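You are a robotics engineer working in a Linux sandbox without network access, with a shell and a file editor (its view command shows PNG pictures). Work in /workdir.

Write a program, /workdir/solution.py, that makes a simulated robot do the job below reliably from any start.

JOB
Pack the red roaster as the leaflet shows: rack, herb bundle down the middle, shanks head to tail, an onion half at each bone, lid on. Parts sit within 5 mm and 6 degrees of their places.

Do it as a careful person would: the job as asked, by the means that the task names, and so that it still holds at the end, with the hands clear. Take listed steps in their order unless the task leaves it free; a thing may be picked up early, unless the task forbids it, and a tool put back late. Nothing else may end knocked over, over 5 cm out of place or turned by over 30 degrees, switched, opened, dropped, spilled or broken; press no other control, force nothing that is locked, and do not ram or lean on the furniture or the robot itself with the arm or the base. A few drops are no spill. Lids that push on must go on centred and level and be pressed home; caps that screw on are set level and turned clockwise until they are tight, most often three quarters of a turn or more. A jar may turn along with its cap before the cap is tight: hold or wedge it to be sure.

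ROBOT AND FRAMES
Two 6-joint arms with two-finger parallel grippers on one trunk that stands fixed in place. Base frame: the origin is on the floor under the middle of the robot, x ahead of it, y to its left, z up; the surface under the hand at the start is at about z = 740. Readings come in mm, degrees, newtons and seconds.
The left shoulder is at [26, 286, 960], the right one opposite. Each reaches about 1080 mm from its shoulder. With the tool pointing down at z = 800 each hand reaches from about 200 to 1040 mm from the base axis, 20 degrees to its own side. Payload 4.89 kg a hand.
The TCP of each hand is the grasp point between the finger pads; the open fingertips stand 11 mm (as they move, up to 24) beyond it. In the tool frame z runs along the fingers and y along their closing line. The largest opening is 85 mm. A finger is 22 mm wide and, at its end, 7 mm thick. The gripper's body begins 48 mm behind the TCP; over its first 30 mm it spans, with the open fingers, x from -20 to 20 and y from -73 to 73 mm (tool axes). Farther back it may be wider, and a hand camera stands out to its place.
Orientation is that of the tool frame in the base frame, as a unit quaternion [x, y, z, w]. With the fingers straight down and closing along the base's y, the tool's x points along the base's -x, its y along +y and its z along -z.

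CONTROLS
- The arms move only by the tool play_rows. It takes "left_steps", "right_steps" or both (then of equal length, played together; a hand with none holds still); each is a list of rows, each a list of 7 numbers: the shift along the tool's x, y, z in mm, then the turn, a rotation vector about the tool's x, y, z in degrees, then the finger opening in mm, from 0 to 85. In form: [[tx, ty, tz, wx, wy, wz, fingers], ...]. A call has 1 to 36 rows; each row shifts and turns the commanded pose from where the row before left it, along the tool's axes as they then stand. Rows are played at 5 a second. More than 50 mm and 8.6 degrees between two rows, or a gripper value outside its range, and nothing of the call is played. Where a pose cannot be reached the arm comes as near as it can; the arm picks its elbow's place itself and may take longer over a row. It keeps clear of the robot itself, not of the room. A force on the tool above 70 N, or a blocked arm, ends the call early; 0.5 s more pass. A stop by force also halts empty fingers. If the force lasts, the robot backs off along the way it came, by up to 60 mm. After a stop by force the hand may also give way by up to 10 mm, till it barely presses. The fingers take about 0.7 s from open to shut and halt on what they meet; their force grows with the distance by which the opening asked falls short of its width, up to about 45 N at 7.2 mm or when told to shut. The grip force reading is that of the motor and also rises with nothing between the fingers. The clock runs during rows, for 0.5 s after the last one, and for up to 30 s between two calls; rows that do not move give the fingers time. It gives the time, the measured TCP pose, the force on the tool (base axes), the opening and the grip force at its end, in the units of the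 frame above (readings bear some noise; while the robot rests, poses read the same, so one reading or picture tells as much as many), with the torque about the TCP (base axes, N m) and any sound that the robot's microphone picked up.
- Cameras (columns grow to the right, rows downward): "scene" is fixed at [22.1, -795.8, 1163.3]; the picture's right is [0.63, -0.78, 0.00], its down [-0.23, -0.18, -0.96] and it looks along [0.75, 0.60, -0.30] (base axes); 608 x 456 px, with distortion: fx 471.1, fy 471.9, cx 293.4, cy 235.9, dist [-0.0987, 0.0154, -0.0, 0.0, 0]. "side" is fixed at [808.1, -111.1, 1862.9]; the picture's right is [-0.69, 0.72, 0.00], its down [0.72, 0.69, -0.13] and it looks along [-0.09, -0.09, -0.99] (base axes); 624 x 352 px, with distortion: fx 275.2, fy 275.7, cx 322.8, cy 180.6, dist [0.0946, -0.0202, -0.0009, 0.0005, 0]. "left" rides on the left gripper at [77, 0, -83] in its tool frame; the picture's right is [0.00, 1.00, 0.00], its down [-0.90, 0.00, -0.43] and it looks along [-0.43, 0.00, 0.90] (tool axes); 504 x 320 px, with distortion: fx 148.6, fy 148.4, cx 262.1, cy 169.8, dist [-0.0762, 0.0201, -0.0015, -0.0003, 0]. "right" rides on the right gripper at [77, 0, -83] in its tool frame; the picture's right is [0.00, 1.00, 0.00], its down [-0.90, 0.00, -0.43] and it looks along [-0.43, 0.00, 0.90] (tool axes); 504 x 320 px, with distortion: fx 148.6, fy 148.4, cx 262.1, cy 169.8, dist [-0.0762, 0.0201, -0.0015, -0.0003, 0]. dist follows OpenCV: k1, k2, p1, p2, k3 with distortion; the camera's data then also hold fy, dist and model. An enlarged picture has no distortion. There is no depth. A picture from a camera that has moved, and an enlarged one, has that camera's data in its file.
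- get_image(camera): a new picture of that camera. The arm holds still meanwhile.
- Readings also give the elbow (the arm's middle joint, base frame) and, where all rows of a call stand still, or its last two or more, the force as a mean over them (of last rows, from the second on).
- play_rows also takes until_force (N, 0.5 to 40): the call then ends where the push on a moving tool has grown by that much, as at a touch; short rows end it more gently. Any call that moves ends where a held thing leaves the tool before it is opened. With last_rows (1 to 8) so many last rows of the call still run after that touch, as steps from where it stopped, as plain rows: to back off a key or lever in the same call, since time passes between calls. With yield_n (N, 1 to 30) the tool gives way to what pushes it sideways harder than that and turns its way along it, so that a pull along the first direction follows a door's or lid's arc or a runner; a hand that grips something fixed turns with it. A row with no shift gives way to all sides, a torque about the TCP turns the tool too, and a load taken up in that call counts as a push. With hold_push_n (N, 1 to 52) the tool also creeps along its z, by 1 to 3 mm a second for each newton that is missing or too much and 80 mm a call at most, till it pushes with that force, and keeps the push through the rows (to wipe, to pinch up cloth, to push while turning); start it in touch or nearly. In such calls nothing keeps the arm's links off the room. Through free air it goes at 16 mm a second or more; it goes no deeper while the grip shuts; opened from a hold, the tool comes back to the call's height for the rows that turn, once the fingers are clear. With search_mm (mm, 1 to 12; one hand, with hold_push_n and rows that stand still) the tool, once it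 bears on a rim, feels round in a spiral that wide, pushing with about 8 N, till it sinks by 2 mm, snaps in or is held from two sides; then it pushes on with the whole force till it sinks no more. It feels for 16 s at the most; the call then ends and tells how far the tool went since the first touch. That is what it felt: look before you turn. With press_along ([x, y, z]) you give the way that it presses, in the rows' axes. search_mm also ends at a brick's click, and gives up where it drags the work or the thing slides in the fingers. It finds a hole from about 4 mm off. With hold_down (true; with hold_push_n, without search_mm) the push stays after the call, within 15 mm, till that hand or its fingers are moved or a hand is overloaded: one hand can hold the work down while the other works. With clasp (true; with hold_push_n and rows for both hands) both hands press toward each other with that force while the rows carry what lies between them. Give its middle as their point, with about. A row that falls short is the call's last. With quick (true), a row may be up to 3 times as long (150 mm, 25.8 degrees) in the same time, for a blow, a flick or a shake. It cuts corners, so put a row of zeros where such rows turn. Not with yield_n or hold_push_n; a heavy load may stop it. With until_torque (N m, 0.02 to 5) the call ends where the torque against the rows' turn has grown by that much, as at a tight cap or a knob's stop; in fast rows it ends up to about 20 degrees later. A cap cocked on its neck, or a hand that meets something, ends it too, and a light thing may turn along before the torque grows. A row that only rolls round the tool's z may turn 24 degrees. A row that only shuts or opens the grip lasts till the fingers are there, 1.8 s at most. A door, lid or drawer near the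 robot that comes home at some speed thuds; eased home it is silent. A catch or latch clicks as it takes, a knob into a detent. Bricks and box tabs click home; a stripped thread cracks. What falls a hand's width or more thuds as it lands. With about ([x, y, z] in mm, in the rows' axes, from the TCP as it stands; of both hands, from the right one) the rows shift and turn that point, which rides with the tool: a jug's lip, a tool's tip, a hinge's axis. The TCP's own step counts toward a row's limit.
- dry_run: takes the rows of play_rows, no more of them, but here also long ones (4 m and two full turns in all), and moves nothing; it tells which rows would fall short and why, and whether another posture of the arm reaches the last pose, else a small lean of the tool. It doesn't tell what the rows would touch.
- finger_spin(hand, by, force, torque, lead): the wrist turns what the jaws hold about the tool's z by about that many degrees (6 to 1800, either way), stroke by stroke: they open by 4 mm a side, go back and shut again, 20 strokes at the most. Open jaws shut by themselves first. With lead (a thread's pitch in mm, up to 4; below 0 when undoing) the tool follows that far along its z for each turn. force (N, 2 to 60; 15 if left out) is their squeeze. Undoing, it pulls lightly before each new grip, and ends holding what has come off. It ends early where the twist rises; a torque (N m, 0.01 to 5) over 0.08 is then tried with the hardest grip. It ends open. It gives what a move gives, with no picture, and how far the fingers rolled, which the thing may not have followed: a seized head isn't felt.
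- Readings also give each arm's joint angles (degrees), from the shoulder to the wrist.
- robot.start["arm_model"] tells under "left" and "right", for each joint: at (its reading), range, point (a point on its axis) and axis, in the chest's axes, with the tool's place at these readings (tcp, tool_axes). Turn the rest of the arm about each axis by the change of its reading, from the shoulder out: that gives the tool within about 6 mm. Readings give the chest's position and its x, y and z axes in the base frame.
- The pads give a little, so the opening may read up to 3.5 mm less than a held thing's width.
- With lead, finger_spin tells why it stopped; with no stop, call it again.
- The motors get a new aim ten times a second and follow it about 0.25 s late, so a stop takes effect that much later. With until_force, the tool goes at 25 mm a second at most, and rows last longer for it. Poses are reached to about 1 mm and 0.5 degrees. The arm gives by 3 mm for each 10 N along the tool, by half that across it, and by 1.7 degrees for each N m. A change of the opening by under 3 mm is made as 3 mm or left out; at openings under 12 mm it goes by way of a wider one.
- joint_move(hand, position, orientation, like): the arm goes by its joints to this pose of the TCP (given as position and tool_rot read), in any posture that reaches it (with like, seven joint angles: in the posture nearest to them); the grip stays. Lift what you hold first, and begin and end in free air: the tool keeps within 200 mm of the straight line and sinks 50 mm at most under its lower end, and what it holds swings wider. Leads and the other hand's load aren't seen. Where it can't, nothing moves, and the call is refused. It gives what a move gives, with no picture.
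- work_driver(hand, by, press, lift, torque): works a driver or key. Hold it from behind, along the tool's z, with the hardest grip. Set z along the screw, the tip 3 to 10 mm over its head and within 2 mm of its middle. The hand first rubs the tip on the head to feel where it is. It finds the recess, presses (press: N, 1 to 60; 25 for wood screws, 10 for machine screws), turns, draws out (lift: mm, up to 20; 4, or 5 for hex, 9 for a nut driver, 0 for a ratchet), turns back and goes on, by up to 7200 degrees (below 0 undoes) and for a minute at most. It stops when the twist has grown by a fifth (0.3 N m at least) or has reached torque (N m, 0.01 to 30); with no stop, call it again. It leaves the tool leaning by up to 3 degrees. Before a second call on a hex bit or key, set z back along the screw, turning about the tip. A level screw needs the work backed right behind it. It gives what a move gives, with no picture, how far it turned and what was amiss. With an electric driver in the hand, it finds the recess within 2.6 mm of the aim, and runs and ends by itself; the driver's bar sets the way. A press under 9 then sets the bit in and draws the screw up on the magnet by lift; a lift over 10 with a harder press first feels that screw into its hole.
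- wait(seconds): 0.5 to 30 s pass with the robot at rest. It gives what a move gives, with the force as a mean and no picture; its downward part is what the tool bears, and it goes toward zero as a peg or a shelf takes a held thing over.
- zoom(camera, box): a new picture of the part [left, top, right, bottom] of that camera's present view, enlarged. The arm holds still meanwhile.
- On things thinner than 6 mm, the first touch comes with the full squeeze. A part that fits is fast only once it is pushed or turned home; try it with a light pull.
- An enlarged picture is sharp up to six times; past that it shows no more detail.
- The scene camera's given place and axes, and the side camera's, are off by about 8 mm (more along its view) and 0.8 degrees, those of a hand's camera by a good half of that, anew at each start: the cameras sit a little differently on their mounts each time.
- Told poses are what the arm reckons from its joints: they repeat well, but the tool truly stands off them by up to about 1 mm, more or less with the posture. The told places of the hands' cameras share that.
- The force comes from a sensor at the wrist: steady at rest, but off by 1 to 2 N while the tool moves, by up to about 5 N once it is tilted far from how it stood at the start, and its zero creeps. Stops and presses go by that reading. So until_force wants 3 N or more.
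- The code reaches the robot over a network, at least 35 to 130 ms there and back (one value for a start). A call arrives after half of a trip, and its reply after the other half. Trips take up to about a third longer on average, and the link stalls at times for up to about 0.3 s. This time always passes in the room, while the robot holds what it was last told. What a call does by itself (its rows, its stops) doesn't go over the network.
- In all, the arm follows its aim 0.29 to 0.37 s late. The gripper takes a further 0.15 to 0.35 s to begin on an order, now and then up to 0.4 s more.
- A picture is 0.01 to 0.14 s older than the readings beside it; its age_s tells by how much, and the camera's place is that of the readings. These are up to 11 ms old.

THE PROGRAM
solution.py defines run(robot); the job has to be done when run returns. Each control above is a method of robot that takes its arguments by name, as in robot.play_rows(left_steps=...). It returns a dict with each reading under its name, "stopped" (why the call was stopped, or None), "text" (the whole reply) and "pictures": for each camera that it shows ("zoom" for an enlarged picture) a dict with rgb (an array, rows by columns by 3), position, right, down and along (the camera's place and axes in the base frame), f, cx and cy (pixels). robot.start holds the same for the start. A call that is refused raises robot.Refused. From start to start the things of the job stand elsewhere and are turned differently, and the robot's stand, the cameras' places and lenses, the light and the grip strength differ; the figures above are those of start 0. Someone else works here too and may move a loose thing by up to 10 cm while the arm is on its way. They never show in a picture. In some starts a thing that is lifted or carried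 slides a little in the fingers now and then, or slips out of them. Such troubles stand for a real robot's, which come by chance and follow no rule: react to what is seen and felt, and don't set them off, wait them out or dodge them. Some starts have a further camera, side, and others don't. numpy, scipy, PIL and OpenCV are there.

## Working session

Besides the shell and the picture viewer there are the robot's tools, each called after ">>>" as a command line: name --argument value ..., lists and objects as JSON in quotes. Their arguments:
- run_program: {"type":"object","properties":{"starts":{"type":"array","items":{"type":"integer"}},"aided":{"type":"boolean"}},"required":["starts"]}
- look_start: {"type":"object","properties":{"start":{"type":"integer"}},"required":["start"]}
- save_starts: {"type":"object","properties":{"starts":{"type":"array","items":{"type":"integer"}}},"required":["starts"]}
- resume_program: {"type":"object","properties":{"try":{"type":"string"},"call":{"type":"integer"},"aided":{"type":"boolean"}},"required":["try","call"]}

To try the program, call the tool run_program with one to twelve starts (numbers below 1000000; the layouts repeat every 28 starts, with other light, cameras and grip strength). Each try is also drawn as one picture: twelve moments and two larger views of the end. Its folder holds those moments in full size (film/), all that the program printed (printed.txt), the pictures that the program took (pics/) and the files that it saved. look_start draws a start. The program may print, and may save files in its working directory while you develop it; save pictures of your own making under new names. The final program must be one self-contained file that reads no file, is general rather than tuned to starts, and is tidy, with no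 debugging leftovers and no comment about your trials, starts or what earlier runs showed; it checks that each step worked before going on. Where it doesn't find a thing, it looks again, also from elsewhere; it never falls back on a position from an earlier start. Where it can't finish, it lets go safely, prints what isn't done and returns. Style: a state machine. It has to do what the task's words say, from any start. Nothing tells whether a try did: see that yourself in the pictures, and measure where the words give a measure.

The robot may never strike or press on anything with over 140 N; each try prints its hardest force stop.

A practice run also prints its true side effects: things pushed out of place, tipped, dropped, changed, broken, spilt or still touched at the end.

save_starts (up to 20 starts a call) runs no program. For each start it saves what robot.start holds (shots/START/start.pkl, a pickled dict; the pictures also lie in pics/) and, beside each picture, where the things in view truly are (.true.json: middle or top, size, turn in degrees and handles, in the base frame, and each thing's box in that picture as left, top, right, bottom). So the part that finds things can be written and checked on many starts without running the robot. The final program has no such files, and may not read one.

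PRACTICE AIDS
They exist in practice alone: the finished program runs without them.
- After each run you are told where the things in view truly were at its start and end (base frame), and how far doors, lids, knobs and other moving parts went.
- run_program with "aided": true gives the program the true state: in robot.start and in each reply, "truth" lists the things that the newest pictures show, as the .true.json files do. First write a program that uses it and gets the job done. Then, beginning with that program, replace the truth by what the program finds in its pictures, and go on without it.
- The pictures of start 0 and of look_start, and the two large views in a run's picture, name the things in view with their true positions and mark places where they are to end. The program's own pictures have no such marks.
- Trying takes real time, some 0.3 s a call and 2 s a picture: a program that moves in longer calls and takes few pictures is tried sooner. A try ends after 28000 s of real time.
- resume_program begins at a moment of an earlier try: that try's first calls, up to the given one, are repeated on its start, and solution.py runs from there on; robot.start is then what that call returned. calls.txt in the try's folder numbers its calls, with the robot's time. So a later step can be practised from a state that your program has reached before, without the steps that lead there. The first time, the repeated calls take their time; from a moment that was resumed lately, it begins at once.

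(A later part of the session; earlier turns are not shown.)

```bash
cd /workdir && sed -n 1,420p src/e_job.py
```

```text
# ---------------------------------------------------------------------------------------------
# The job

Slot = namedtuple("Slot", "name shape pose")        # pose: in the roaster's frame

SLOTS = (
    Slot("rack", RACK, shift(0, 0, DECK)),
    Slot("herb bundle", HERB, shift(0, 0, DECK + HERB.rest)),
    Slot("left shank", SHANK, level(-28, 41, DECK + SHANK.rest, 0)),
    Slot("right shank", SHANK, level(28, -41, DECK + SHANK.rest, 180)),
    Slot("far onion half", ONION, shift(70, 38, DECK + ONION.rest)),
    Slot("near onion half", ONION, shift(-70, -38, DECK + ONION.rest)),
    Slot("lid", LID, shift(0, 0, LID_SEAT)),
)
COUNTS = {ROASTER: 1, LID: 1, RACK: 1, SHANK: 2, ONION: 2, HERB: 1}

FIRST_LOOKS = ((800, -50), (800, 200), (800, -350), (680, -50), (900, 50))
NARROWEST = 12.2            # on their way to a narrower opening the fingers would let go
MOST_SETBACKS, MOST_TRANSFERS = 50, 90


class Job:
    """A state machine. Each state is a method that returns the next one, or None at the end."""

    def __init__(self, robot):
        self.robot = robot
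        self.left, self.right = Arm(robot, "left"), Arm(robot, "right")
        self.arm = self.left
        self.things = []
        self.hints = {}             # for each shape, where to begin looking for a missing one
        self.filled = {}            # for each filled slot's name, the thing in it
        self.spots = []             # places where food may be put down: (position, cost)
        self.homes = {}             # where the rack and the lid stood on the table
        self.calibrated = []
        self.slots = []             # the empty slots of the step in hand
        self.line = []              # things to move for that step, of which one is enough
        self.queue = []             # those of them that have not been tried yet
        self.thing, self.arms, self.plan = None, [], None
        self.in_hand = None         # pose of the held thing in the tool frame
        self.fruitless = []         # the shapes sought in vain on the whole table
        self.most_filled = 0
        self.mishaps = 0            # since the job last got further
        self.alarms = 0             # checks in a row at which something seemed to have moved
        self.setbacks = self.transfers = 0

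    def run(self):
        state = self.find_rack
        while state and self.setbacks < MOST_SETBACKS + 3:
            try:
                state = state()
            except (Retry, self.robot.Refused) as trouble:
                print(f"Setback: {trouble}")
                self.setbacks += 1
                state = self.recover if self.setbacks < MOST_SETBACKS else self.finish
            except GiveUp as reason:
                print(f"Cannot go on: {reason}")
                self.setbacks = max(self.setbacks + 1, MOST_SETBACKS)
                state = self.finish
        missing = [slot.name for slot in SLOTS if slot.name not in self.filled]
        print("Not in place: " + ", ".join(missing) if missing else "The roaster is packed.")

    # -- What is known ---------------------------------------------------------------------

    def known(self, shape):
        return [thing for thing in self.things if thing.shape is shape]

    def lacks(self, shape):
        return len(self.known(shape)) < COUNTS[shape]

    def others(self, thing):
        return [other for other in self.things if other is not thing]

    def forget(self, thing):
        self.things = self.others(thing)
        self.hints[thing.shape] = thing.pose[:2, 3]
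        self.filled = {name: other for name, other in self.filled.items() if other is not thing}

    @property
    def roaster(self):
        return self.known(ROASTER)[0]

    def in_roaster(self, pose):
        return not self.lacks(ROASTER) and oval_distance(
            apply(inverse(self.roaster.pose), [pose[:3, 3]]), 121, 86)[0] < 0

    def covers(self, thing):
        """Whether a rack or lid lies on the roaster or leans on it."""
        return (thing.shape.firm and thing.pose[2, 3] > TABLE + 40
                and gap(thing.pose, self.roaster.pose) < 200)

    def contents(self):
        return [thing for thing in self.things
                if thing.shape is not ROASTER and self.in_roaster(thing.pose)]

    def move_roaster(self, pose):
        """Take a new measure of the roaster; what lies in it goes along."""
        pose = min((pose @ turn for turn in ROASTER.turns()),
                   key=lambda turned: abs(wrap(yaw_of(turned) - yaw_of(self.roaster.pose))))
        change = pose @ inverse(self.roaster.pose)
        for thing in self.contents() + [self.roaster]:
            thing.pose = change @ thing.pose

    def fills(self, thing, slot):
        """Whether a thing lies well in a slot. At first it has to lie better than is asked."""
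        error = inverse(self.roaster.pose @ slot.pose) @ thing.pose
        turned = 0.0 if thing.shape is ONION else abs(wrap(yaw_of(error), thing.shape.period))
        settled = thing.corrections >= 2 or self.filled.get(slot.name) is thing
        most_off, most_turned = (4.0, 5.0) if settled else (3.0, 3.5)
        return (thing.shape is slot.shape and thing.is_level
                and np.linalg.norm(error[:3, 3]) < most_off and turned < most_turned)

    # -- Looking ---------------------------------------------------------------------------

    def use(self, arm):
        if arm is not self.arm:
            self.arm.park()
            self.arm = arm

    def nearer_arm(self, point):
        """The right arm, which serves the roaster, unless the point is too far for it."""
        spare = [arm.reach(placed(DOWN, point))[0] for arm in (self.right, self.left)]
        return self.right if spare[0] > min(-30.0, spare[1]) and point[1] < 330 else self.left

    def look(self, arm, point, radius, distance, slant=8.0, aside=0.0, swing=0.0):
        self.use(arm)
        arm.go(arm.viewpoint(point, distance, slant, aside, swing))
        return arm.picture(ball(point, radius, 30))

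    def look_twice(self, arm, point, radius, distance, aside):
        """Pictures from either side. After a mishap they are taken from new places, against glare."""
        chance = np.random.default_rng(self.setbacks)
        slant, swing = chance.uniform((-4, -40), (14, 40)) if self.mishaps else (8.0, 0.0)
        first = aside if arm.pose[1, 3] > point[1] else -aside
        return [self.look(arm, point, radius, distance, slant, angle, swing) for angle in (first, -first)]

    def without_others(self, views, thing):
        for other in self.others(thing):
            views = [other.shape.hide(view, other.pose) for view in views]
        return views

    def refit(self, thing, views):
        """Measure a thing in two pictures. False if they do not show it near its last place."""
        shape, views = thing.shape, self.without_others(views, thing)
        fits = [shape.measure(views, thing.pose)] + shape.locate(views, thing.pose[:3, 3], 30)
        pose, share = shape.best(views, fits)
        if share < shape.least_share or gap(pose, thing.pose) > 45:
            return False
        supports = (DECK,) if self.in_roaster(pose) and not shape.firm else shape.supports
        flat = shape.flattened(views, pose, share, supports)
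        thing.pose, thing.is_level = (pose, False) if flat is None else (flat, True)
        return True

    def find_rim(self, views):
        """The roaster's pose, near its last one, and the share of its rim that fits."""
        last = self.roaster.pose
        guesses = [last] + ROASTER.candidates(views[0], last[:3, 3], 120)[:2]
        return max((ROASTER.measure(views, guess) for guess in guesses), key=lambda fit: fit[1])

    def scan(self, point, half, aside=16):
        """Look for whatever is missing, round a point of the table."""
        point = np.r_[point, TABLE + 25]
        views = self.look_twice(self.nearer_arm(point), point, half + 10, 200 + 0.85 * half, aside)
        for shape in COUNTS:
            rest = self.without_others(views, None)
            for pose, _ in shape.locate(rest, point, half) if self.lacks(shape) else ():
                taken = any(gap(pose, thing.pose) < 60 if shape.firm else
                            thing.shape.distance(apply(inverse(thing.pose), [pose[:3, 3]]))[0] < 0
                            for thing in self.things if thing.shape is shape or not shape.firm)
                if self.lacks(shape) and not taken:
                    self.things.append(Thing(shape, pose))

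    def seek(self, shape, scans):
        for scan in scans:
            if self.lacks(shape):
                self.scan(*scan)

    def seek_everywhere(self, shape):
        places = [(self.homes[RACK][0, 3] + dx, y) for dx in (-130, 90) for y in range(-520, 521, 208)]
        places.sort(key=lambda place: np.linalg.norm(place - self.hints[shape]))
        self.seek(shape, [(place, 160) for place in places])

    def verify(self, is_unmoved, name):
        """Act on a single picture's word that something has moved, unless it always says so."""
        if not is_unmoved and self.alarms < 2:
            self.alarms += 1
            raise Retry(f"the {name} has moved")

    # -- Handling --------------------------------------------------------------------------

    def close_on_food(self, width):
        """Send the fingers well inside a width: at a mere touch they may shut with full force."""
        arm, bite = self.arm, self.thing.shape.bite
        arm.fingers(width - bite)
        if arm.squeeze < 1 and arm.asked - bite > NARROWEST:
            arm.fingers(arm.asked - bite)

    def holds(self):
        """Whether the thing is in the hand. A slack grip on food is taken up in small steps."""
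        arm, shape = self.arm, self.thing.shape
        for _ in range(0 if shape.firm else 4):
            lack = shape.squeeze - arm.squeeze
            if lack < 2.5 or arm.squeeze < 1 or arm.asked <= NARROWEST:
                break
            arm.fingers(max(NARROWEST, arm.asked - min(lack / 3.5, 2.5)))
        return arm.squeeze > 2.5 and arm.opening > 0.5 * self.plan.grip.hold.width

    def check_hold(self):
        if not self.holds():
            raise Retry(f"the {self.thing.shape.name} has left the hand")

    def hover(self, tool):
        """The tool pose over this one at which the hand and its load pass over everything."""
        rise = max(0.0, TRAVEL - tool[2, 3])
        if self.in_hand is not None:
            lowest = apply(tool @ self.in_hand, self.thing.shape.points)[:, 2].min()
            rise = max(rise, TABLE + 112 - lowest)
        return self.arm.within_reach(raised(tool, rise))

    def rise(self):
        """Lift the hand clear of everything, straight up for a start."""
        start = self.arm.pose
        if start[2, 3] < TRAVEL - 10:
            self.arm.move(raised(start, min(LIFT, TRAVEL - start[2, 3])), self.hover(start), step=20)

    def feel_down(self, tool):
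        """Lower the load toward a tool pose until it rests. Gives how far over the pose that is."""
        arm, touch = self.arm, self.thing.shape.touch
        clear = LIFT if self.mishaps or any(map(self.lacks, COUNTS)) else 35.0
        arm.go(self.hover(tool), raised(tool, LIFT), raised(tool, clear), step=15)
        if arm.move(raised(tool, 6), step=3.0, until_force=touch):
            self.check_hold()
            arm.go(raised(arm.pose, 6))
        arm.move(raised(tool, 4), raised(tool, -12), step=0.8, until_force=touch)
        return arm.pose[2, 3] - tool[2, 3]

    def let_go(self, margin):
        arm = self.arm
        self.thing.pose, self.in_hand = arm.pose @ self.in_hand, None
        arm.fingers(arm.opening + 2 * margin + 1)
        arm.go(backed(arm.pose), step=10)
        self.rise()

    def draw(self, tool, way):
        """Touch a thing with the shut fingers at a tool pose, and draw it along under them."""
        arm = self.arm
        arm.asked = 0.0
        arm.go(self.hover(tool))
        arm.go(raised(tool, 8), step=4.0, until_force=5.0)
        if arm.move(raised(tool, -6), step=0.8, until_force=3.5):
            arm.play([shift(*way * part) @ arm.pose for part in np.linspace(0, 1, 19)], hold_push_n=5.0)
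        self.rise()

    def spare_places(self):
        """Stances in which to put the thing down away from the roaster, for a better grip later."""
        thing, shape = self.thing, self.thing.shape
        if shape.firm:
            return [stance(shape, self.homes[shape] @ turn) for turn in shape.turns()
                    if shape in self.homes]
        chance, stances = np.random.default_rng(self.transfers), []
        yaws = [yaw_of(self.roaster.pose @ slot.pose) for slot in self.slots if slot.shape is shape]
        for (spot, cost), (laying, lean_cost), yaw in itertools.product(
                self.spots, shape.layings(thing.pose), range(0, 360, 30)):
            pose = raised(level(*spot, yaw), -apply(laying, shape.points)[:, 2].min()) @ laying
            turn = min((abs(wrap(yaw - wanted, shape.period)) for wanted in yaws), default=0)
            cost += lean_cost + 0.008 * turn + chance.uniform(0, 0.4 * self.mishaps)
            if clearance(apply(pose, shape.points[::7]), self.others(thing)) > 8:
                stances.append(Stance(cost, pose, spot[2]))
        return stances

    # -- States ----------------------------------------------------------------------------

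    def find_rack(self):
        for x, y in FIRST_LOOKS:
            point = np.array([x, y, TABLE + PLATE])
            view = self.look(self.nearer_arm(point), point, 260, 480, 18)
            for pose in RACK.guesses([view], point, 220):
                self.things = [Thing(RACK, placed(pose, (*pose[:2, 3], point[2])))]
                return self.calibrate
        raise GiveUp("the rack is nowhere to be seen")

    def calibrate(self):
        """Find how each camera sits on its hand, from pictures of the rack."""
        rack, = self.things
        for arm in (self.right, self.left):
            if arm in self.calibrated:
                continue
            swing, sightings = 70 - 12 * (self.setbacks % 4), []
            for distance, slant, turn in ((420, 15, 0), (300, 30, -swing), (260, 42, 0),
                                          (300, 30, swing), (200, 8, 0)):
                view = self.look(arm, rack.pose[:3, 3], 125, distance, slant, swing=turn)
                found = find_holes(view, placed(np.eye(4), rack.pose[:3, 3]), (150, 150))
                if found:
                    sightings.append((view, *found[1:]))
            mount, pose, miss = calibrate(sightings) if len(sightings) >= 4 else (None, None, np.inf)
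            if miss > 0.8 + 0.2 * self.setbacks:
                raise Retry("the pictures of the rack do not agree")
            arm.mount, rack.pose = mount, pose
            self.calibrated.append(arm)
        self.homes[RACK] = rack.pose
        x, y = rack.pose[:2, 3]
        self.hints = {shape: np.array([x, y - 300] if shape.firm else [x + 20, y + 190])
                      for shape in COUNTS}
        return self.take_stock

    def take_stock(self):
        """Look for what is missing, where it is likeliest to be."""
        x, y = self.homes[RACK][:2, 3]
        for shape in reversed(COUNTS):
            place = np.minimum(self.hints[shape], [x + 160, 560])
            self.seek(shape, [(place, 240), (place, 130)])
        self.seek_everywhere(ROASTER)
        if self.lacks(ROASTER):
            raise GiveUp("the roaster is nowhere to be seen")
        if not self.spots:
            near = max(self.roaster.pose[0, 3] - 70, x - 105)
            self.spots = [((near + dx, y, TABLE), dx / 60) for dx in (0, 70, 140)]
        return self.inspect

    def inspect(self):
        """Measure the roaster and what lies in it or on it."""
        roaster = self.roaster
        covers = [thing for thing in self.things if self.covers(thing)]
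        arm = self.right
        views = self.look_twice(arm, roaster.pose[:3, 3] + [0, 0, 70], 150, 260, 20 if covers else 12)
        if not covers:
            pose, share = self.find_rim(views)
            if share < ROASTER.least_share:
                self.forget(roaster)
                raise Retry("the roaster is not where it was")
            self.move_roaster(pose)
        food = [thing for thing in self.contents() if not thing.shape.firm]
        lost = [thing for thing in covers or food or self.contents() if not self.refit(thing, views)]
        for thing in lost:
            self.forget(thing)
        if lost:
            raise Retry(f"the {lost[0].shape.name} is not where it was in the roaster")
        self.filled = {slot.name: thing for slot in SLOTS for thing in self.contents()
                       if self.fills(thing, slot)}
        return self.choose

    def choose(self):
        """Take the leaflet's first step that is not done, and a thing to do it with."""
        empty = [slot for slot in SLOTS if slot.name not in self.filled]
        if not empty:
            return self.finish
        self.transfers += 1
        if self.transfers > MOST_TRANSFERS:
            raise GiveUp("too many attempts")
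        if len(self.filled) > self.most_filled:
            self.most_filled, self.mishaps = len(self.filled), 0
        shape = empty[0].shape
        self.slots = [slot for slot in empty if slot.shape is shape]
        later = SLOTS[SLOTS.index(self.slots[-1]) + 1:]
        for slot in later:
            if slot.shape is not shape:
                self.filled.pop(slot.name, None)
        loose = [thing for thing in self.things if thing not in self.filled.values()]
        strays = [thing for thing in self.contents() if thing in loose]
        if strays:
            strays.sort(key=lambda thing: thing.shape.rest - thing.pose[2, 3] + 6 * (thing.shape is shape))
            return self.line_up(strays, self.contents())
        if self.lacks(shape) and self.fruitless.count(shape) < 2:
            return self.search
        wanted = sorted((thing for thing in loose if thing.shape is shape),
                        key=lambda thing: gap(thing.pose, self.roaster.pose))
        if not wanted:
            raise GiveUp(f"no {shape.name} is to be seen")
        return self.line_up(wanted[:1], loose)

    def search(self):
        """Look in the roaster and all over the table for the part that is needed next."""
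        shape, middle = self.slots[0].shape, self.roaster.pose[:2, 3]
        self.seek(shape, [(middle, 110, 8), (middle, 110, 22)])
        self.seek_everywhere(shape)
        if self.lacks(shape):
            self.fruitless.append(shape)
        return self.inspect

    def line_up(self, wanted, neighbours):
        """Line up the things that should be moved, then the food that may be in their way."""
        def away(thing):
            return gap(thing.pose, wanted[0].pose)

        self.line = wanted + sorted((thing for thing in neighbours if thing not in wanted
                                     and not thing.shape.firm and away(thing) < 110), key=away)
        self.queue = [thing for thing in self.line if len(thing.bumps) < 6]
        return self.aim

    def aim(self):
        """Turn to the next thing in the queue, and rank the arms for it."""
        if not self.queue:
            return self.nudge
        thing = self.thing = self.queue.pop(0)
        first = self.right if thing.shape.firm else self.nearer_arm(thing.pose[:3, 3])
        self.arms = [first, self.left if first is self.right else self.right]
        return self.measure

    def nudge(self):
        """Nothing in the line can be gripped: draw a piece of food toward free room."""
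        for thing in self.line:
            thing.bumps = []
        food = [thing for thing in self.line if not thing.shape.firm]
        thing = min(food, key=lambda thing: (thing.nudges, thing.shape.rest), default=None)
        if thing:
            thing.nudges += 1
            is_inside = self.in_roaster(thing.pose)
            self.use(self.right if is_inside else self.nearer_arm(thing.pose[:3, 3]))
            target = self.roaster.pose if is_inside else shift(*self.spots[0][0])
            plan = plan_nudge(self.arm, thing, self.others(thing), target, self.mishaps)
            if plan:
                self.draw(*plan)
        raise Retry(f"no grip on the {self.line[0].shape.name}")

    def measure(self):
        """Look closely at the thing, with the camera of the arm that is to take it."""
        thing, shape = self.thing, self.thing.shape
        if self.in_roaster(thing.pose):
            thing.corrections += 1
```

```bash
cd /workdir && sed -n 421,900p src/e_job.py
```

```text
            self.arms = [self.right]
            self.use(self.right)
            return self.make_plan
        views = self.look_twice(self.arms[0], thing.pose[:3, 3], shape.size + 25,
                                max(230, 190 + shape.size), 20 if shape.firm else 25)
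        before = thing.pose
        if not self.refit(thing, views):
            self.forget(thing)
            print(f"The {shape.name} is not where it was.")
            return self.take_stock
        if gap(before, thing.pose) > 15:
            return self.choose
        if shape.firm and thing.is_level and thing.pose[2, 3] < TABLE + 20:
            self.homes[shape] = thing.pose
        return self.make_plan

    def make_plan(self):
        """Plan to take the thing to its slot if it is due, else to a spare place."""
        thing, shape, arm, others = self.thing, self.thing.shape, self.arms[0], self.others(self.thing)
        places = [self.roaster.pose @ slot.pose for slot in self.slots if slot.shape is shape]
        goals = [stance(shape, place @ turn, 0.005 * gap(thing.pose, place))
                 for place in places for turn in shape.turns()]
        is_ready = shape is RACK or (not self.covers(thing) if shape is LID else thing.is_level)
        self.plan = None
        if goals and is_ready and arm is self.right and thing not in self.filled.values():
            self.plan = plan_transfer(arm, thing, goals, others, self.mishaps)
            self.mishaps += self.plan is None and thing.is_staged
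        self.plan = self.plan or plan_transfer(arm, thing, self.spare_places(), others, self.mishaps)
        if self.plan:
            return self.grasp
        self.arms.pop(0)
        return self.measure if self.arms else self.aim

    def grasp(self):
        arm, thing, plan = self.arm, self.thing, self.plan
        shape, (entry, hold, _) = thing.shape, plan.grip
        tool = plan.start @ entry.tool
        arm.asked = entry.width + 2 * plan.pick_margin
        arm.go(self.hover(backed(tool)))
        arm.go(backed(tool), step=4.0, until_force=6.0)
        views = self.without_others([arm.picture(ball(thing.pose[:3, 3], shape.size + 20, 30))], thing)
        pose, share = shape.fit(views, plan.start, (10, 10, 1, 0.5, 0.5, 10), (8, 5, 3, 2.5))
        self.verify(share > 0.7 * shape.least_share and gap(pose, plan.start) < 5, shape.name)
        arm.move(tool, step=2.5, until_force=5.0)
        if miss_of(arm.pose, tool) > 3:
            thing.bumps.extend(fingertips(arm.pose, arm.opening))
            raise Retry(f"the fingers did not get to the {shape.name}")
        if shape.firm:
            arm.fingers(0)
        else:
            self.close_on_food(hold.width)
        if not self.holds() or not hold.width - 9 < arm.opening < entry.width + 6:
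            thing.bumps.extend(fingertips(arm.pose, arm.opening))
            raise Retry(f"the fingers have not closed on the {shape.name} as they should")
        self.in_hand = shift(*(inverse(arm.pose) @ tool)[:3, 3] * [1, 0, 1]) @ inverse(hold.tool)
        return self.carry

    def carry(self):
        """Bring the thing over its goal, and see that both are still as they were."""
        arm, thing, shape = self.arm, self.thing, self.thing.shape
        if not shape.firm and thing.is_level and thing.pose[2, 3] > TABLE + shape.rest + 6 \
                and not self.in_roaster(thing.pose):
            self.spots.append(((*thing.pose[:2, 3], TABLE + BOARD), 3.0))
        self.forget(thing)
        self.things.append(thing)
        thing.bumps = []
        arm.go(raised(arm.pose, LIFT), self.hover(arm.pose), step=20)
        self.check_hold()
        arm.go(self.hover(self.plan.goal @ inverse(self.in_hand)), step=30, turn=6)
        self.check_hold()
        thing.pose = arm.pose @ self.in_hand
        views = self.without_others([arm.picture(ball(thing.pose[:3, 3], shape.size + 10, 25))], thing)
        if shape is not LID:
            pose, share = shape.fit(views, thing.pose, (8, 1, 4, 1, 10, 2), (8, 5, 3, 2.5))
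            slide = untwist(inverse(thing.pose) @ pose)
            if share > 0.7 * shape.least_share and (
                    shape is RACK or np.linalg.norm(slide[:3]) > 5 or np.linalg.norm(slide[3:]) > 7):
                self.in_hand = inverse(arm.pose) @ pose
        if not shape.firm and self.in_roaster(self.plan.goal):
            view = shape.hide(arm.picture(apply(self.roaster.pose, ROASTER.points)), thing.pose)
            pose, share = self.find_rim([view])
            self.verify(share > 0.35 and gap(pose, self.roaster.pose) < 5, ROASTER.name)
        self.alarms = 0
        return self.set_down

    def set_down(self):
        packing = self.in_roaster(self.plan.goal)
        height = self.feel_down(self.plan.goal @ inverse(self.in_hand))
        if packing and height > (6 if self.thing.shape is LID else 8):
            raise Retry(f"the {self.thing.shape.name} met something over its place")
        self.let_go(self.plan.put_margin)
        self.thing.is_staged = not packing
        is_near = packing or self.in_roaster(self.plan.start) or self.thing.shape.firm
        return self.inspect if is_near else self.choose

    def put_back(self):
        self.rise()
        self.feel_down(self.plan.start @ inverse(self.in_hand))
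        self.let_go(self.plan.pick_margin)

    def recover(self):
        """Get the hand empty and clear, and doubt what was near it."""
        if len(self.calibrated) < 2:
            return self.find_rack
        self.empty_hand()
        self.mishaps += 1
        return self.take_stock

    def empty_hand(self):
        arm = self.arm
        if self.in_hand is not None and self.holds():
            self.put_back()
        elif self.in_hand is not None:
            self.thing.pose, self.in_hand = arm.pose @ self.in_hand, None
            self.forget(self.thing)
        if arm.pose[2, 3] < TRAVEL - 40:
            arm.fingers(max(arm.opening + 6, 20))
            arm.move(arm.pose @ shift(0, 0, -30), step=10)
        self.rise()

    def finish(self):
        self.empty_hand()
        self.arm.park()


def run(robot):
    Job(robot).run()
```

```bash
cd /workdir && cat src/c_shapes.py
```

```text
# ---------------------------------------------------------------------------------------------
# Colours

def redness(image):
    red, blue = hues(image)
    return ramp(red, 0.45, 0.75) * ramp(blue, 0.25, 0.1)


def purpleness(image):
    red, blue = hues(image)
    return ramp(red + blue, 0.25, 0.55) * ramp(blue, 0.0, 0.12)


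def disc(radius):
    return cv2.getStructuringElement(cv2.MORPH_ELLIPSE, (2 * int(radius) + 1,) * 2)


def dip(chart, width):
    """How far a map lies under its surroundings, in patches up to this many pixels wide."""
    return cv2.morphologyEx(cv2.GaussianBlur(chart, (0, 0), 0.5 + width / 40), cv2.MORPH_CLOSE,
                            disc(width / 2), borderType=cv2.BORDER_REPLICATE) - chart


def brownness(image, pace):
    """Patches of brown or green on a paler and greyer ground."""
    blue = hues(cv2.GaussianBlur(image, (0, 0), 2 / pace))[1]
    contrast = dip(np.log(image.min(2) + 6.0), 90 / pace) + 1.5 * dip(blue, 90 / pace)
    return ramp(contrast, 0.6, 1.0) * ramp(blue, -0.05, -0.2) * (1 - redness(image))


# ---------------------------------------------------------------------------------------------
# Shapes: how each kind of thing looks, what room it takes and how it can be held

BOARD = 12.0                # top of the prep board over the table
RACK_FOOT = 4.0             # floor of the roaster over the table
DECK = RACK_FOOT + PLATE    # top of the rack's plate, in the roaster
LID_SEAT = 80.0             # foot of the lid, on the roaster

Jaws = namedtuple("Jaws", "tool width")         # tool: its pose in the part's frame
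Grip = namedtuple("Grip", "entry hold cost")    # the jaws as they meet the part, and as they hold it


def pinch(point, width, depth, lean=0.0, pitch=0.0, yaw=0.0, cost=0.0, skew=0.0):
    """The grip whose fingertips pass a point by this depth.

    With a skew the fingers meet the part at an angle, and swing it square as they close.
    """
    axes = turn_x(lean) @ turn_y(pitch) @ turn_z(yaw) @ DOWN @ shift(0, 0, depth - fingertip(width))
    return Grip(Jaws(shift(*point) @ turn_z(skew) @ axes, width + 0.5 * abs(skew)),
                Jaws(shift(*point) @ axes, width), cost)


def curve_normals(pixels):
    """The outward normals of a closed curve in a picture."""
    along = unit(np.roll(pixels, -1, 0) - np.roll(pixels, 1, 0))
    normals = np.c_[along[:, 1], -along[:, 0]]
    return normals * np.sign(((pixels - pixels.mean(0)) * normals).sum())


def beyond(*overshoots):
    """The signed distance from a solid, given how far points lie past each of its faces."""
    overshoots = np.array(overshoots)
    return np.linalg.norm(np.maximum(overshoots, 0), axis=0) + np.minimum(overshoots.max(0), 0)


def box_distance(points, middle, half):
    return beyond(*(np.abs(points - middle) - half).T)


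def oval_distance(points, half_x, half_y, power=3.1):
    x, y = np.abs(points[:, 0]) / half_x + 1e-6, np.abs(points[:, 1]) / half_y + 1e-6
    size = (x ** power + y ** power) ** (1 / power)
    return (size - 1) / np.hypot((x / size) ** (power - 1) / half_x, (y / size) ** (power - 1) / half_y)


class Shape:
    rest = 0.0              # height of the frame over what the part rests on
    sight = 0.0             # height, in the frame, of the plane in which the part is looked for
    band = (4, 12)          # the strip round its plan that should look different from it
    period = 180            # the turn about z after which it is the same again
    supports = (0.0,)       # heights over the table that it may rest on
    level_tilt = 2.5        # how much a level part may seem to lean
    leeway = LOOSE
    least_share = 0.5       # of its outline, that has to fit the pictures
    firm = True             # whether it may be gripped with full force
    touch = 10.0            # N that show it has been set down

    @staticmethod
    def pallors(red, green, blue):
        """Measures of which one at least rises across the outline, from the part to its ground."""
        return [np.minimum(green, blue)]

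    def turns(self):
        return [turn_z(yaw) for yaw in range(0, 360, self.period)]

    def hide(self, view, pose):
        """The view with this part marked as out of sight."""
        return view

    def fit(self, views, guess, leeway, spans=(10, 7, 4, 3, 2.5)):
        return fit_outline(self, views, guess, leeway, spans)

    def measure(self, views, guess):
        return self.fit(views, guess, self.leeway)

    def merit(self, views, pose, share):
        """How far a fit is to be believed."""
        return share

    def best(self, views, fits):
        return max(fits, key=lambda fit: self.merit(views, *fit))

    def candidates(self, view, middle, half):
        """Level poses near a point, at its height, that suit the picture; the best come first."""
        pace, extent = 2.0, np.abs(self.plan).max() + self.band[1]
        frame = shift(middle[0], middle[1], middle[2] + self.sight)
        image, in_sight, points = rectify(view, frame, (half + extent,) * 2, pace)
        inside, around = (np.where(in_sight, chart, blind).astype(np.float32)
                          for chart, blind in zip(self.maps(image, pace), (0.2, 0.4)))
        size = int(extent / pace) + 1
        yaws = np.arange(0, self.period, 4 if extent > 100 else 10)
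        scores = []
        for yaw in yaws:
            stamp = np.zeros((2 * size + 1,) * 2, np.uint8)
            corners = (self.plan @ turn_z(yaw)[:2, :2].T / pace + size) * 8
            cv2.fillPoly(stamp, [np.round(corners).astype(np.int32)], 1, shift=3)
            away = cv2.distanceTransform(1 - stamp, cv2.DIST_L2, 3) * pace
            band = (away > self.band[0]) & (away <= self.band[1])
            scores.append(cv2.filter2D(inside, -1, stamp / stamp.sum())
                          - cv2.filter2D(around, -1, band / band.sum()))
        best, turn = np.max(scores, 0), np.argmax(scores, 0)
        best[(np.abs(points - frame[:3, 3])[..., :2] > half).any(-1)] = -1
        found = []
        while best.max() > 0.3 and len(found) < 4:
            peak = np.unravel_index(np.argmax(best), best.shape)
            found.append(level(*points[peak][:2], middle[2], yaws[turn[peak]]))
            local = apply(inverse(found[-1]), points)[..., :2]
            best[(np.abs(local) < np.abs(self.plan).max(0) + 8).all(-1)] = -1
        return found

    def guesses(self, views, middle, half):
        """Poses near a point at which the candidates of two pictures meet."""
        lift = np.array([0, 0, self.sight])
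        for support in self.supports if np.ptp(self.supports) > 20 else [np.mean(self.supports)]:
            place = middle[0], middle[1], TABLE + support + self.rest
            for pair in itertools.product(*(self.candidates(view, place, half) for view in views)):
                point, miss = crossing(views, [pose[:3, 3] + lift for pose in pair])
                if miss < 10 and -20 < point[2] - self.sight - place[2] < 90:
                    yield placed(pair[0], point - lift)

    def locate(self, views, middle, half):
        """Every pose near a point in which two pictures show the part: (pose, share), best first."""
        fits = [self.measure(views, guess) for guess in self.guesses(views, middle, half)]
        return sorted((fit for fit in fits if fit[1] > self.least_share
                       and fit[0][2, 3] > TABLE + self.rest - 8), key=lambda fit: -fit[1])

    def seems_level(self, pose):
        return tilt_of(pose) < self.level_tilt

    def flattened(self, views, pose, share, supports):
        """The exact pose, if the pictures show the part level on one of these supports; else None."""
        support = min(supports, key=lambda height: abs(TABLE + height + self.rest - pose[2, 3]))
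        guess = level(pose[0, 3], pose[1, 3], TABLE + support + self.rest, yaw_of(pose))
        off = abs(guess[2, 3] - pose[2, 3])
        if off > 9 or tilt_of(pose) > max(14 * (not self.firm), self.level_tilt):
            return None
        flat, flat_share = self.fit(views, guess, FLAT, (7, 4, 3, 2.5))
        return flat if off < 4.5 and self.seems_level(pose) or flat_share > share - 0.05 else None


class Roaster(Shape):
    """Known by the inner edge of its red rim. The frame lies in its foot, x along its length."""

    name, size, slack, sight, band = "roaster", 145.0, 1.0, 87.3, (0, 7)
    leeway = FLAT
    points = oval(120.4, 85.6, 3.09, 160) + [0, 0, sight]
    plan = points[:, :2]

    def outline(self, view, pose):
        return self.points, -curve_normals(view.project(apply(pose, self.points)))

    def maps(self, image, pace):
        line = np.maximum(redness(image), ramp(dip(-hues(image)[0], 12 / pace), 0.06, 0.16))
        return 1 - redness(image), 1 - cv2.dilate(line, disc(3 / pace))

    def measure(self, views, guess):
        return self.fit(views, placed(guess, (guess[0, 3], guess[1, 3], TABLE)), FLAT)

    def distance(self, points):
        """Points have to keep to the side of the wall that the lowest of them is on."""
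        flare = 0.1 * np.clip(points[:, 2], 0, 88)
        outside = oval_distance(points, 111.6 + flare, 76.8 + flare) - 2.3
        wall = outside * np.sign(outside[np.argmin(points[:, 2])]) - 2.3
        return np.minimum(beyond(wall, points[:, 2] - 88),
                          box_distance(np.abs(points), (133, 0, 76), (12, 36, 7)))


class Lid(Shape):
    """Known by the bead round its edge. The frame lies in its foot, x along its length."""

    name, size, slack, sight, band = "lid", 130.0, 1.5, 9.3, (3, 14)
    supports, touch = (0.0, LID_SEAT), 12.0
    points = oval(121.4, 86.4, 3.15, 160) + [0, 0, sight]
    plan = oval(126.3, 91.3, 3.15, 60)[:, :2]

    @staticmethod
    def pallors(red, green, blue):
        return [150 * (green + 4) / (red + 4)]

    def outline(self, view, pose):
        pixels = view.project(apply(pose, self.points))
        normals = curve_normals(pixels)
        return self.points - 4.9 * sight_planes(view, pixels, normals)[0] @ pose[:3, :3], normals

    def maps(self, image, pace):
        return (redness(image),) * 2

    def knob(self, view, middle, half):
        """A point on the line of sight to the darkest grey patch that has red round it."""
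        pace = 2.0
        image, in_sight, points = rectify(view, shift(*middle[:2], TABLE + 90), (half, half), pace)
        dark = dip(np.log(image[..., 0] + 6), 70 / pace) * ramp(np.abs(hues(image)).sum(0), 0.7, 0.3)
        score = (cv2.GaussianBlur(dark * in_sight, (0, 0), 10 / pace)
                 * cv2.GaussianBlur(redness(image), (0, 0), 25 / pace))
        return points.reshape(-1, 3)[np.argmax(score)]

    def guesses(self, views, middle, half):
        """Level poses, and poses that lean every way under the knob."""
        yield from super().guesses(views, middle, half)
        point, miss = crossing(views, [self.knob(view, middle, half + 60) for view in views])
        if miss < 10 and TABLE + 58 < point[2] < TABLE + 170:
            for lean in np.r_[oval(20, 20, 2, 4), oval(42, 42, 2, 4)]:
                yield twist(np.r_[point, lean]) @ shift(0, 0, -52)

    def distance(self, points):
        return np.minimum(beyond(oval_distance(points, 126.3, 91.3), points[:, 2] - 34),
                          box_distance(points, (0, 0, 40), (19, 19, 20)))

    def grips(self, pose):
        return [pinch((0, 0, 52), 37.5, 18, yaw=yaw, cost=0.3 * (yaw != 0)) for yaw in (0, 90)]


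class Rack(Shape):
    """Known by its holes. The frame lies in the top of its plate, x along its length."""

    name, size, rest, supports, touch = "rack", 115.0, PLATE, (0.0, RACK_FOOT), 9.0
    points = oval(109.5, 74.5, 3.1, 60)

    def guesses(self, views, middle, half):
        """The first pose that any picture gives: flat on the table, higher up, or leaning."""
        planes = [shift(0, 0, PLATE), shift(0, 0, 80)] + [
            level(0, 0, 55, yaw) @ turn_x(40) for yaw in (0, 180, 90, 270)]
        for plane, view in itertools.product(planes, views):
            found = find_holes(view, shift(*middle[:2], TABLE) @ plane, (half + self.size,) * 2)
            if found:
                return [found[0]]
        return []

    def fit(self, views, guess, leeway, spans=None):
        sightings = []
        for view in views:
            spots = hole_spots(view, guess, (self.size, 80))
            if len(spots):
                points = hole_points(HOLES)
                miss, index = cKDTree(spots).query(apply(guess, points))
                sightings.append((view, points[miss < 7], view.project(spots[index[miss < 7]])))
        if sum(len(points) for _, points, _ in sightings) < 8:
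            return guess, 0.0
        pose, good = fit_holes(sightings, guess, leeway)
        in_sight = sum(view.sees(view.project(apply(pose, hole_points(HOLES)))).sum() for view in views)
        return pose, good.sum() / max(in_sight, 15)

    def distance(self, points):
        return box_distance(np.abs(points), (79, 0, 26), (13, 2, 27))

    def grips(self, pose):
        """By the edges of a handle, which keeps the rack from sagging; else by its faces."""
        return ([pinch((-79, 0, 32), 26.0, 0, yaw=yaw) for yaw in (-90, 90)]
                + [pinch((-79, 0, 16), 4.0, 0, yaw=yaw, cost=4) for yaw in (0, 180)])


class Food(Shape):
    """A solid of rings round an axis, with the frame in its middle.

    A ring is its place on the axis, its radius, and the radius's waves: cos, sin and cos 2.
    """

    supports, level_tilt, firm, touch = (0.0, BOARD), 5.0, False, 3.5
    bite = 6.5              # how far under its width the fingers are sent
    squeeze = 12.0          # N that hold it well and do it no harm
    axis, rings = np.eye(4), ()

    def __init__(self):
        rings = np.array([ring + (0,) * (5 - len(ring)) for ring in self.rings], float)
        run = np.r_[0, np.cumsum(np.hypot(*np.diff(rings[:, :2], axis=0).T))]
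        self.profile = np.stack([np.interp(np.linspace(0, run[-1], int(run[-1] / 2)), run, column)
                                 for column in rings.T], 1)
        self.angles = np.arange(0.0, 360.0, 5.0)
        cos, sin = np.cos(np.radians(self.angles)), np.sin(np.radians(self.angles))
        radii = self.profile[:, 1:] @ [np.ones_like(cos), cos, sin, cos * cos - sin * sin]
        along = self.profile[:, :1] + np.zeros_like(radii)
        self.skin = apply(self.axis, np.stack([along, radii * cos, radii * sin], -1))
        self.skin[..., 2] = np.maximum(self.skin[..., 2], -self.rest)
        self.points = self.skin.reshape(-1, 3)
        self.plan = cv2.convexHull(self.points[:, :2].astype(np.float32))[:, 0]
        self.size = float(np.linalg.norm(self.points, axis=1).max())

    def ring(self, along):
        """The radius at places on the axis, and the two offsets of the ring's middle."""
        return [np.interp(along, self.profile[:, 0], column) for column in self.profile.T[1:4]]

    def silhouette(self, view, pose):
        pixels = view.project(apply(pose, self.skin))
        mask = np.zeros(view.free.shape, np.uint8)
        for ring in range(0, len(pixels) - 1, 2):
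            fill_hull(mask, pixels[ring:ring + 3].reshape(-1, 2), 1)
        return mask, pixels.reshape(-1, 2)

    def hide(self, view, pose):
        view = copy.copy(view)
        view.free = view.free * (1 - self.silhouette(view, pose)[0])
        return view

    def outline(self, view, pose):
        mask, pixels = self.silhouette(view, pose)
        contours = cv2.findContours(mask, cv2.RETR_EXTERNAL, cv2.CHAIN_APPROX_NONE)[0]
        if not contours or len(max(contours, key=len)) < 30:
            return np.zeros((0, 3)), np.zeros((0, 2))
        curve = gaussian_filter1d(max(contours, key=len)[:, 0] * 1.0, 3, axis=0, mode="wrap")
        normals = curve_normals(curve)
        keep = np.nonzero(((curve > 3) & (curve < view.size - 4)).all(1))[0][::1 + len(curve) // 200]
        nearest = cKDTree(pixels).query(curve[keep] + 12 * normals[keep])[1]
        return self.points[nearest], normals[keep]

    def distance(self, points):
        along, y, z = apply(self.axis.T, points).T
        radius, middle_y, middle_z = self.ring(along)
        return beyond(np.hypot(y - middle_y, z - middle_z) - radius - 1.0,
                      np.abs(along) - self.profile[-1, 0])

    def rested(self, views, pose):
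        """The pose, moved along the line of sight until the part is down on a board or the rack."""
        sight = unit(sum(unit(view.eye - pose[:3, 3]) for view in views))
        return shift(*sight * -self.afloat(pose) / sight[2]) @ pose

    def afloat(self, pose):
        return max(0.0, apply(pose, self.points)[:, 2].min() - TABLE - DECK)

    def merit(self, views, pose, share):
        return share * (1 - 0.3 * ramp(self.afloat(pose), 2, 12))

    def ridge(self, pose):
        """Points along the top of the part as it lies."""
        along = np.linspace(-0.6, 0.6, 5) * self.profile[-1, 0]
        radius, y, z = self.ring(along)
        points = apply(pose @ self.axis, np.c_[along, y, z])
        points[:, 2] = np.minimum(points[:, 2] + radius, apply(pose, self.points)[:, 2].max())
        return points

    def layings(self, pose):
        """Orientations in which to lay the part down, each with a cost for not being upright."""
        return [(np.eye(4), 0.0)]


class Shank(Food):
    """x runs to the bone; upright, the herb crust lies between +y and +z."""

    name, slack, period, rest, least_share, squeeze = "shank", 2.0, 360, 26.0, 0.42, 19.0
    leeway = (40, 40, 40, 0.02, 20, 40)
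    rings = (
        (-62.5, 4.2, 0.2, -2.0), (-59, 12.3, 1.0, -2.8), (-55, 17.0, 1.1, -3.4, -0.5),
        (-50, 20.3, 1.2, -3.0, -0.9), (-44, 23.4, 1.2, -2.8, -1.1), (-37, 24.8, 0.8, -2.9, -1.6),
        (-30, 25.4, 0.6, -3.5, -1.3), (-22, 26.1, 1.2, -3.7, -0.3), (-14, 24.7, 1.2, -2.7, -0.3),
        (-6, 22.7, 1.8, -1.6, -0.8), (2, 20.0, 1.4, -1.9, -1.2), (10, 17.7, 0.9, -2.3, -1.0),
        (18, 15.4, -0.2, -2.9), (26, 13.0, 1.0, -3.3), (34, 10.9, 2.8, -3.5), (41, 9.5, 1.5, -2.7),
        (46, 7.7, 1.6, -2.5), (50, 5.3, 1.2, -3.6), (54, 5.2, 1.1, -4.0), (58, 6.6, 1.1, -4.2),
        (62.5, 6.7, 1.2, -4.0),
    )

    @staticmethod
    def pallors(red, green, blue):
        return [np.minimum(green, blue), 150 * (blue + 4) / (np.maximum(red, green) + 4)]

    def maps(self, image, pace):
        return (brownness(image, pace),) * 2

    def crust_turn(self, views, pose):
        """The turn about x that lays the model's crust on the one seen."""
        skin = self.skin[(self.profile[:, 0] > -50) & (self.profile[:, 0] < 28)]
        points, outward = apply(pose, skin), unit(skin * [0, 1, 1]) @ pose[:3, :3].T
        votes = np.zeros(len(self.angles))
        for view in views:
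            pixels = view.project(points)
            facing = ramp((outward * unit(view.eye - points)).sum(-1), 0.2, 0.6) * view.sees(pixels)
            red, blue = np.subtract(hues(sample(view.colour, pixels)), view.cast()[:, None, None])
            votes += (facing * ramp(blue, 0.0, -0.25) * np.clip((0.14 - red) / 0.1, -1, 1)).sum(0)
        turns = np.arange(-180.0, 180.0)
        crust = ramp(np.abs(wrap(self.angles - 45 - turns[:, None])), 58, 42)
        return turn_x(turns[np.argmax(crust @ votes)])

    def measure(self, views, guess):
        pose = self.fit(views, guess, self.leeway)[0]
        guesses = [pose, self.rested(views, pose)] if self.afloat(pose) > 3 else [pose]
        return self.best(views, [self.fit(views, pose @ self.crust_turn(views, pose), self.leeway, (6, 4, 2.5))
                                 for pose in guesses])

    def seems_level(self, pose):
        return abs(pitch_of(pose)) < 3.5

    def layings(self, pose):
        """A shank on its side is rolled back in steps that the wrist can lean through."""
        roll = roll_of(pose)
        step = roll if abs(roll) < 58 else np.sign(roll) * min(56, abs(roll) / 2 + 12)
        return [(turn_x(roll - part * step), 8 * (1 - part))
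                for part in ((1, 0.5, 0) if abs(roll) > 15 else (1,))]

    def grips(self, pose):
        """By the thick end, or by the taper where the fingers need room: that is less sure."""
        thick = itertools.product((-24, -14), (0, -12, 12, -25, 25), (4, 8))
        taper = itertools.product((4, 7, 10, 13, 16), (0, -5, 5, -10, 10, -16, 16), (4,))
        found = []
        for (along, pitch, depth), lean, yaw in itertools.product(
                (*thick, *taper), np.linspace(-25, 25, 9), (0, 180)):
            lean = lean - roll_of(pose)
            middle = np.r_[along, self.ring(along)[1:]]
            axes = turn_x(lean) @ turn_y(pitch)
            local = (self.points - middle) @ axes[:3, :3]
            across = local[(np.abs(local[:, 0]) < 11) & (local[:, 2] > -depth), 1]
            middle += axes[:3, 1] * (across.max() + across.min()) / 2
            width = np.ptp(across) + np.interp(along, (0, 13), (1.0, 3.0))
            cost = 0.1 * max(0, along + 10) + 0.1 * (8 - depth)
            found.append(pinch(middle, width, depth, lean, pitch, yaw, cost))
        return found


class Onion(Food):
    """z runs from the flat base up to the cut face."""

    name, slack, period, rest, axis = "onion half", 1.2, 5, 14.0, turn_y(-90)
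    leeway, least_share = (40, 40, 40, 15, 15, 0.02), 0.45
    rings = ((-14, 20.7), (-9, 22.0), (-4, 22.2), (0, 21.4), (4, 20.3), (9, 18.2), (14, 14.5))
    face = oval(14.4, 14.4, 2, 48) + [0, 0, 14]

    @staticmethod
    def pallors(red, green, blue):
        return [np.minimum(green, blue), 300 * (green + 4) / (red + blue + 8)]

    def outline(self, view, pose):
        """The outline of the skin, and the edge of the cut face where skin shows beyond it."""
        points, normals = super().outline(view, pose)
        eye = unit(apply(inverse(pose), view.eye))
        skin = points[:, 2] < 12
        shows = (unit(self.face + [0, 0, 4]) @ eye > 0.25) & (eye[2] > 0.4)
        inward = -curve_normals(view.project(apply(pose, self.face)))
        return np.r_[points[skin], self.face[shows]], np.r_[normals[skin], inward[shows]]

    def maps(self, image, pace):
        purple = purpleness(image)
        pink = ramp(np.add(*hues(image)), 0.06, 0.16) * cv2.dilate(purple, disc(25 / pace))
        return pink * (1 - redness(image)), purple

    def likeness(self, views, pose):
        """How well the pictures show pale flesh on the cut face, and dark skin elsewhere."""
        matches = [np.zeros(1)]
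        for view in views:
            skin = self.silhouette(view, pose)[0]
            shown = skin * view.free > 0
            if apply(inverse(pose), view.eye)[2] > self.rest:
                fill_hull(skin, view.project(apply(pose, self.face)), 0)
            if shown.any():
                light = np.log(view.colour[shown][:, 1] + 6)
                matches.append(np.abs(ramp(light - np.percentile(light, 20), 0.6, 1.0) - skin[shown]))
        return np.concatenate(matches).mean()

    def merit(self, views, pose, share):
        return super().merit(views, pose, share) * self.likeness(views, pose) ** 4

    def measure(self, views, guess):
        """Where the guess does not fit well, the onion half may have toppled."""
        fits = [self.fit(views, guess, self.leeway)]
        if self.merit(views, *fits[0]) < 0.4:
            for tilt, yaw in [(0, 0), (180, 0), *itertools.product((60, 120), range(0, 360, 60))]:
                pose = level(*guess[:3, 3], yaw) @ turn_y(tilt)
                fits += [self.fit(views, pose, (40,) * 5 + (0.02,), spans) for pose, spans in
                         ((pose, (10, 7, 4, 3, 2.5)), (self.rested(views, pose), (7, 5, 4, 3, 2.5)))]
        return self.best(views, fits)

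    def layings(self, pose):
        """Let go at under 60 degrees, it falls onto its base; from upside down that takes two steps."""
        tilt = tilt_of(pose)
        if tilt < 30:
            return super().layings(pose)
        costs = {0: 0.0, 20: 0.5, 35: 1.5, 48: 3.5} if tilt < 135 else {112: 0.0, 122: 1.0}
        return [(turn_y(sign * rest), cost) for rest, cost in costs.items() for sign in (1, -1)] + [
            (placed(pose, (0, 0, 0)), 15.0)]

    def grips(self, pose):
        """The higher the fingertips, the more room they leave and the less sure is their hold."""
        if tilt_of(pose) >= 30:
            return [pinch((0, 0, -5), 45.5, depth, 0, pitch, 0, 0.4 * (8 - depth))
                    for depth, pitch in itertools.product((8, 3), range(-180, 180, 8))]
        heights = (5, 45.5, 0.0), (10, 45.0, 0.3), (12, 44.3, 1.2), (15, 42.5, 4.5)
        return [pinch((along, 0, -6), width, 8 - height, lean, pitch, yaw, cost + 0.05 * along)
                for (height, width, cost), (pitch, along), lean, yaw in itertools.product(
                    heights, ((0, 0), (-5, 0), (-10, 4), (-24, 0)), (0, -4, 4), (0, 180))]


class Herb(Food):
    """x runs along the bundle."""

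    name, slack, rest, band, bite, squeeze = "herb bundle", 1.5, 9.0, (4, 18), 5.0, 8.0
    leeway = (40, 40, 40, 0.02, 20, 40)
    rings = ((-45, 4.0), (-41, 6.8), (-36, 8.8), (36, 8.8), (41, 6.8), (45, 4.0))

    def maps(self, image, pace):
        brown = brownness(image, pace)
        green = brown * ramp(np.add(*hues(image)), -0.2, -0.4)
        return brown * cv2.dilate(green, disc(4 / pace)), brown

    def grips(self, pose):
        square = [pinch((along, 0, 0), 19.5, depth, lean, pitch,
                        cost=0.06 * abs(along) + 0.5 * (5 - depth) + (lean / 14) ** 2)
                  for along, lean, pitch, depth in itertools.product(
                      (0, -12, 12, -24, 24), range(-21, 22, 7), range(-40, 41, 10), (5, 2.5, 0))]
        far = [pinch((-22, 0, 0), 19.5, depth, 0, pitch, cost=4 + 0.04 * abs(skew), skew=skew)
               for (pitch, depth), skew in itertools.product(
                   ((-30, 1), (-40, 0), (-50, -1)), (-15, 15, -30, 30, -45, 45))]
        return square + far


ROASTER, LID, RACK, SHANK, ONION, HERB = Roaster(), Lid(), Rack(), Shank(), Onion(), Herb()
```

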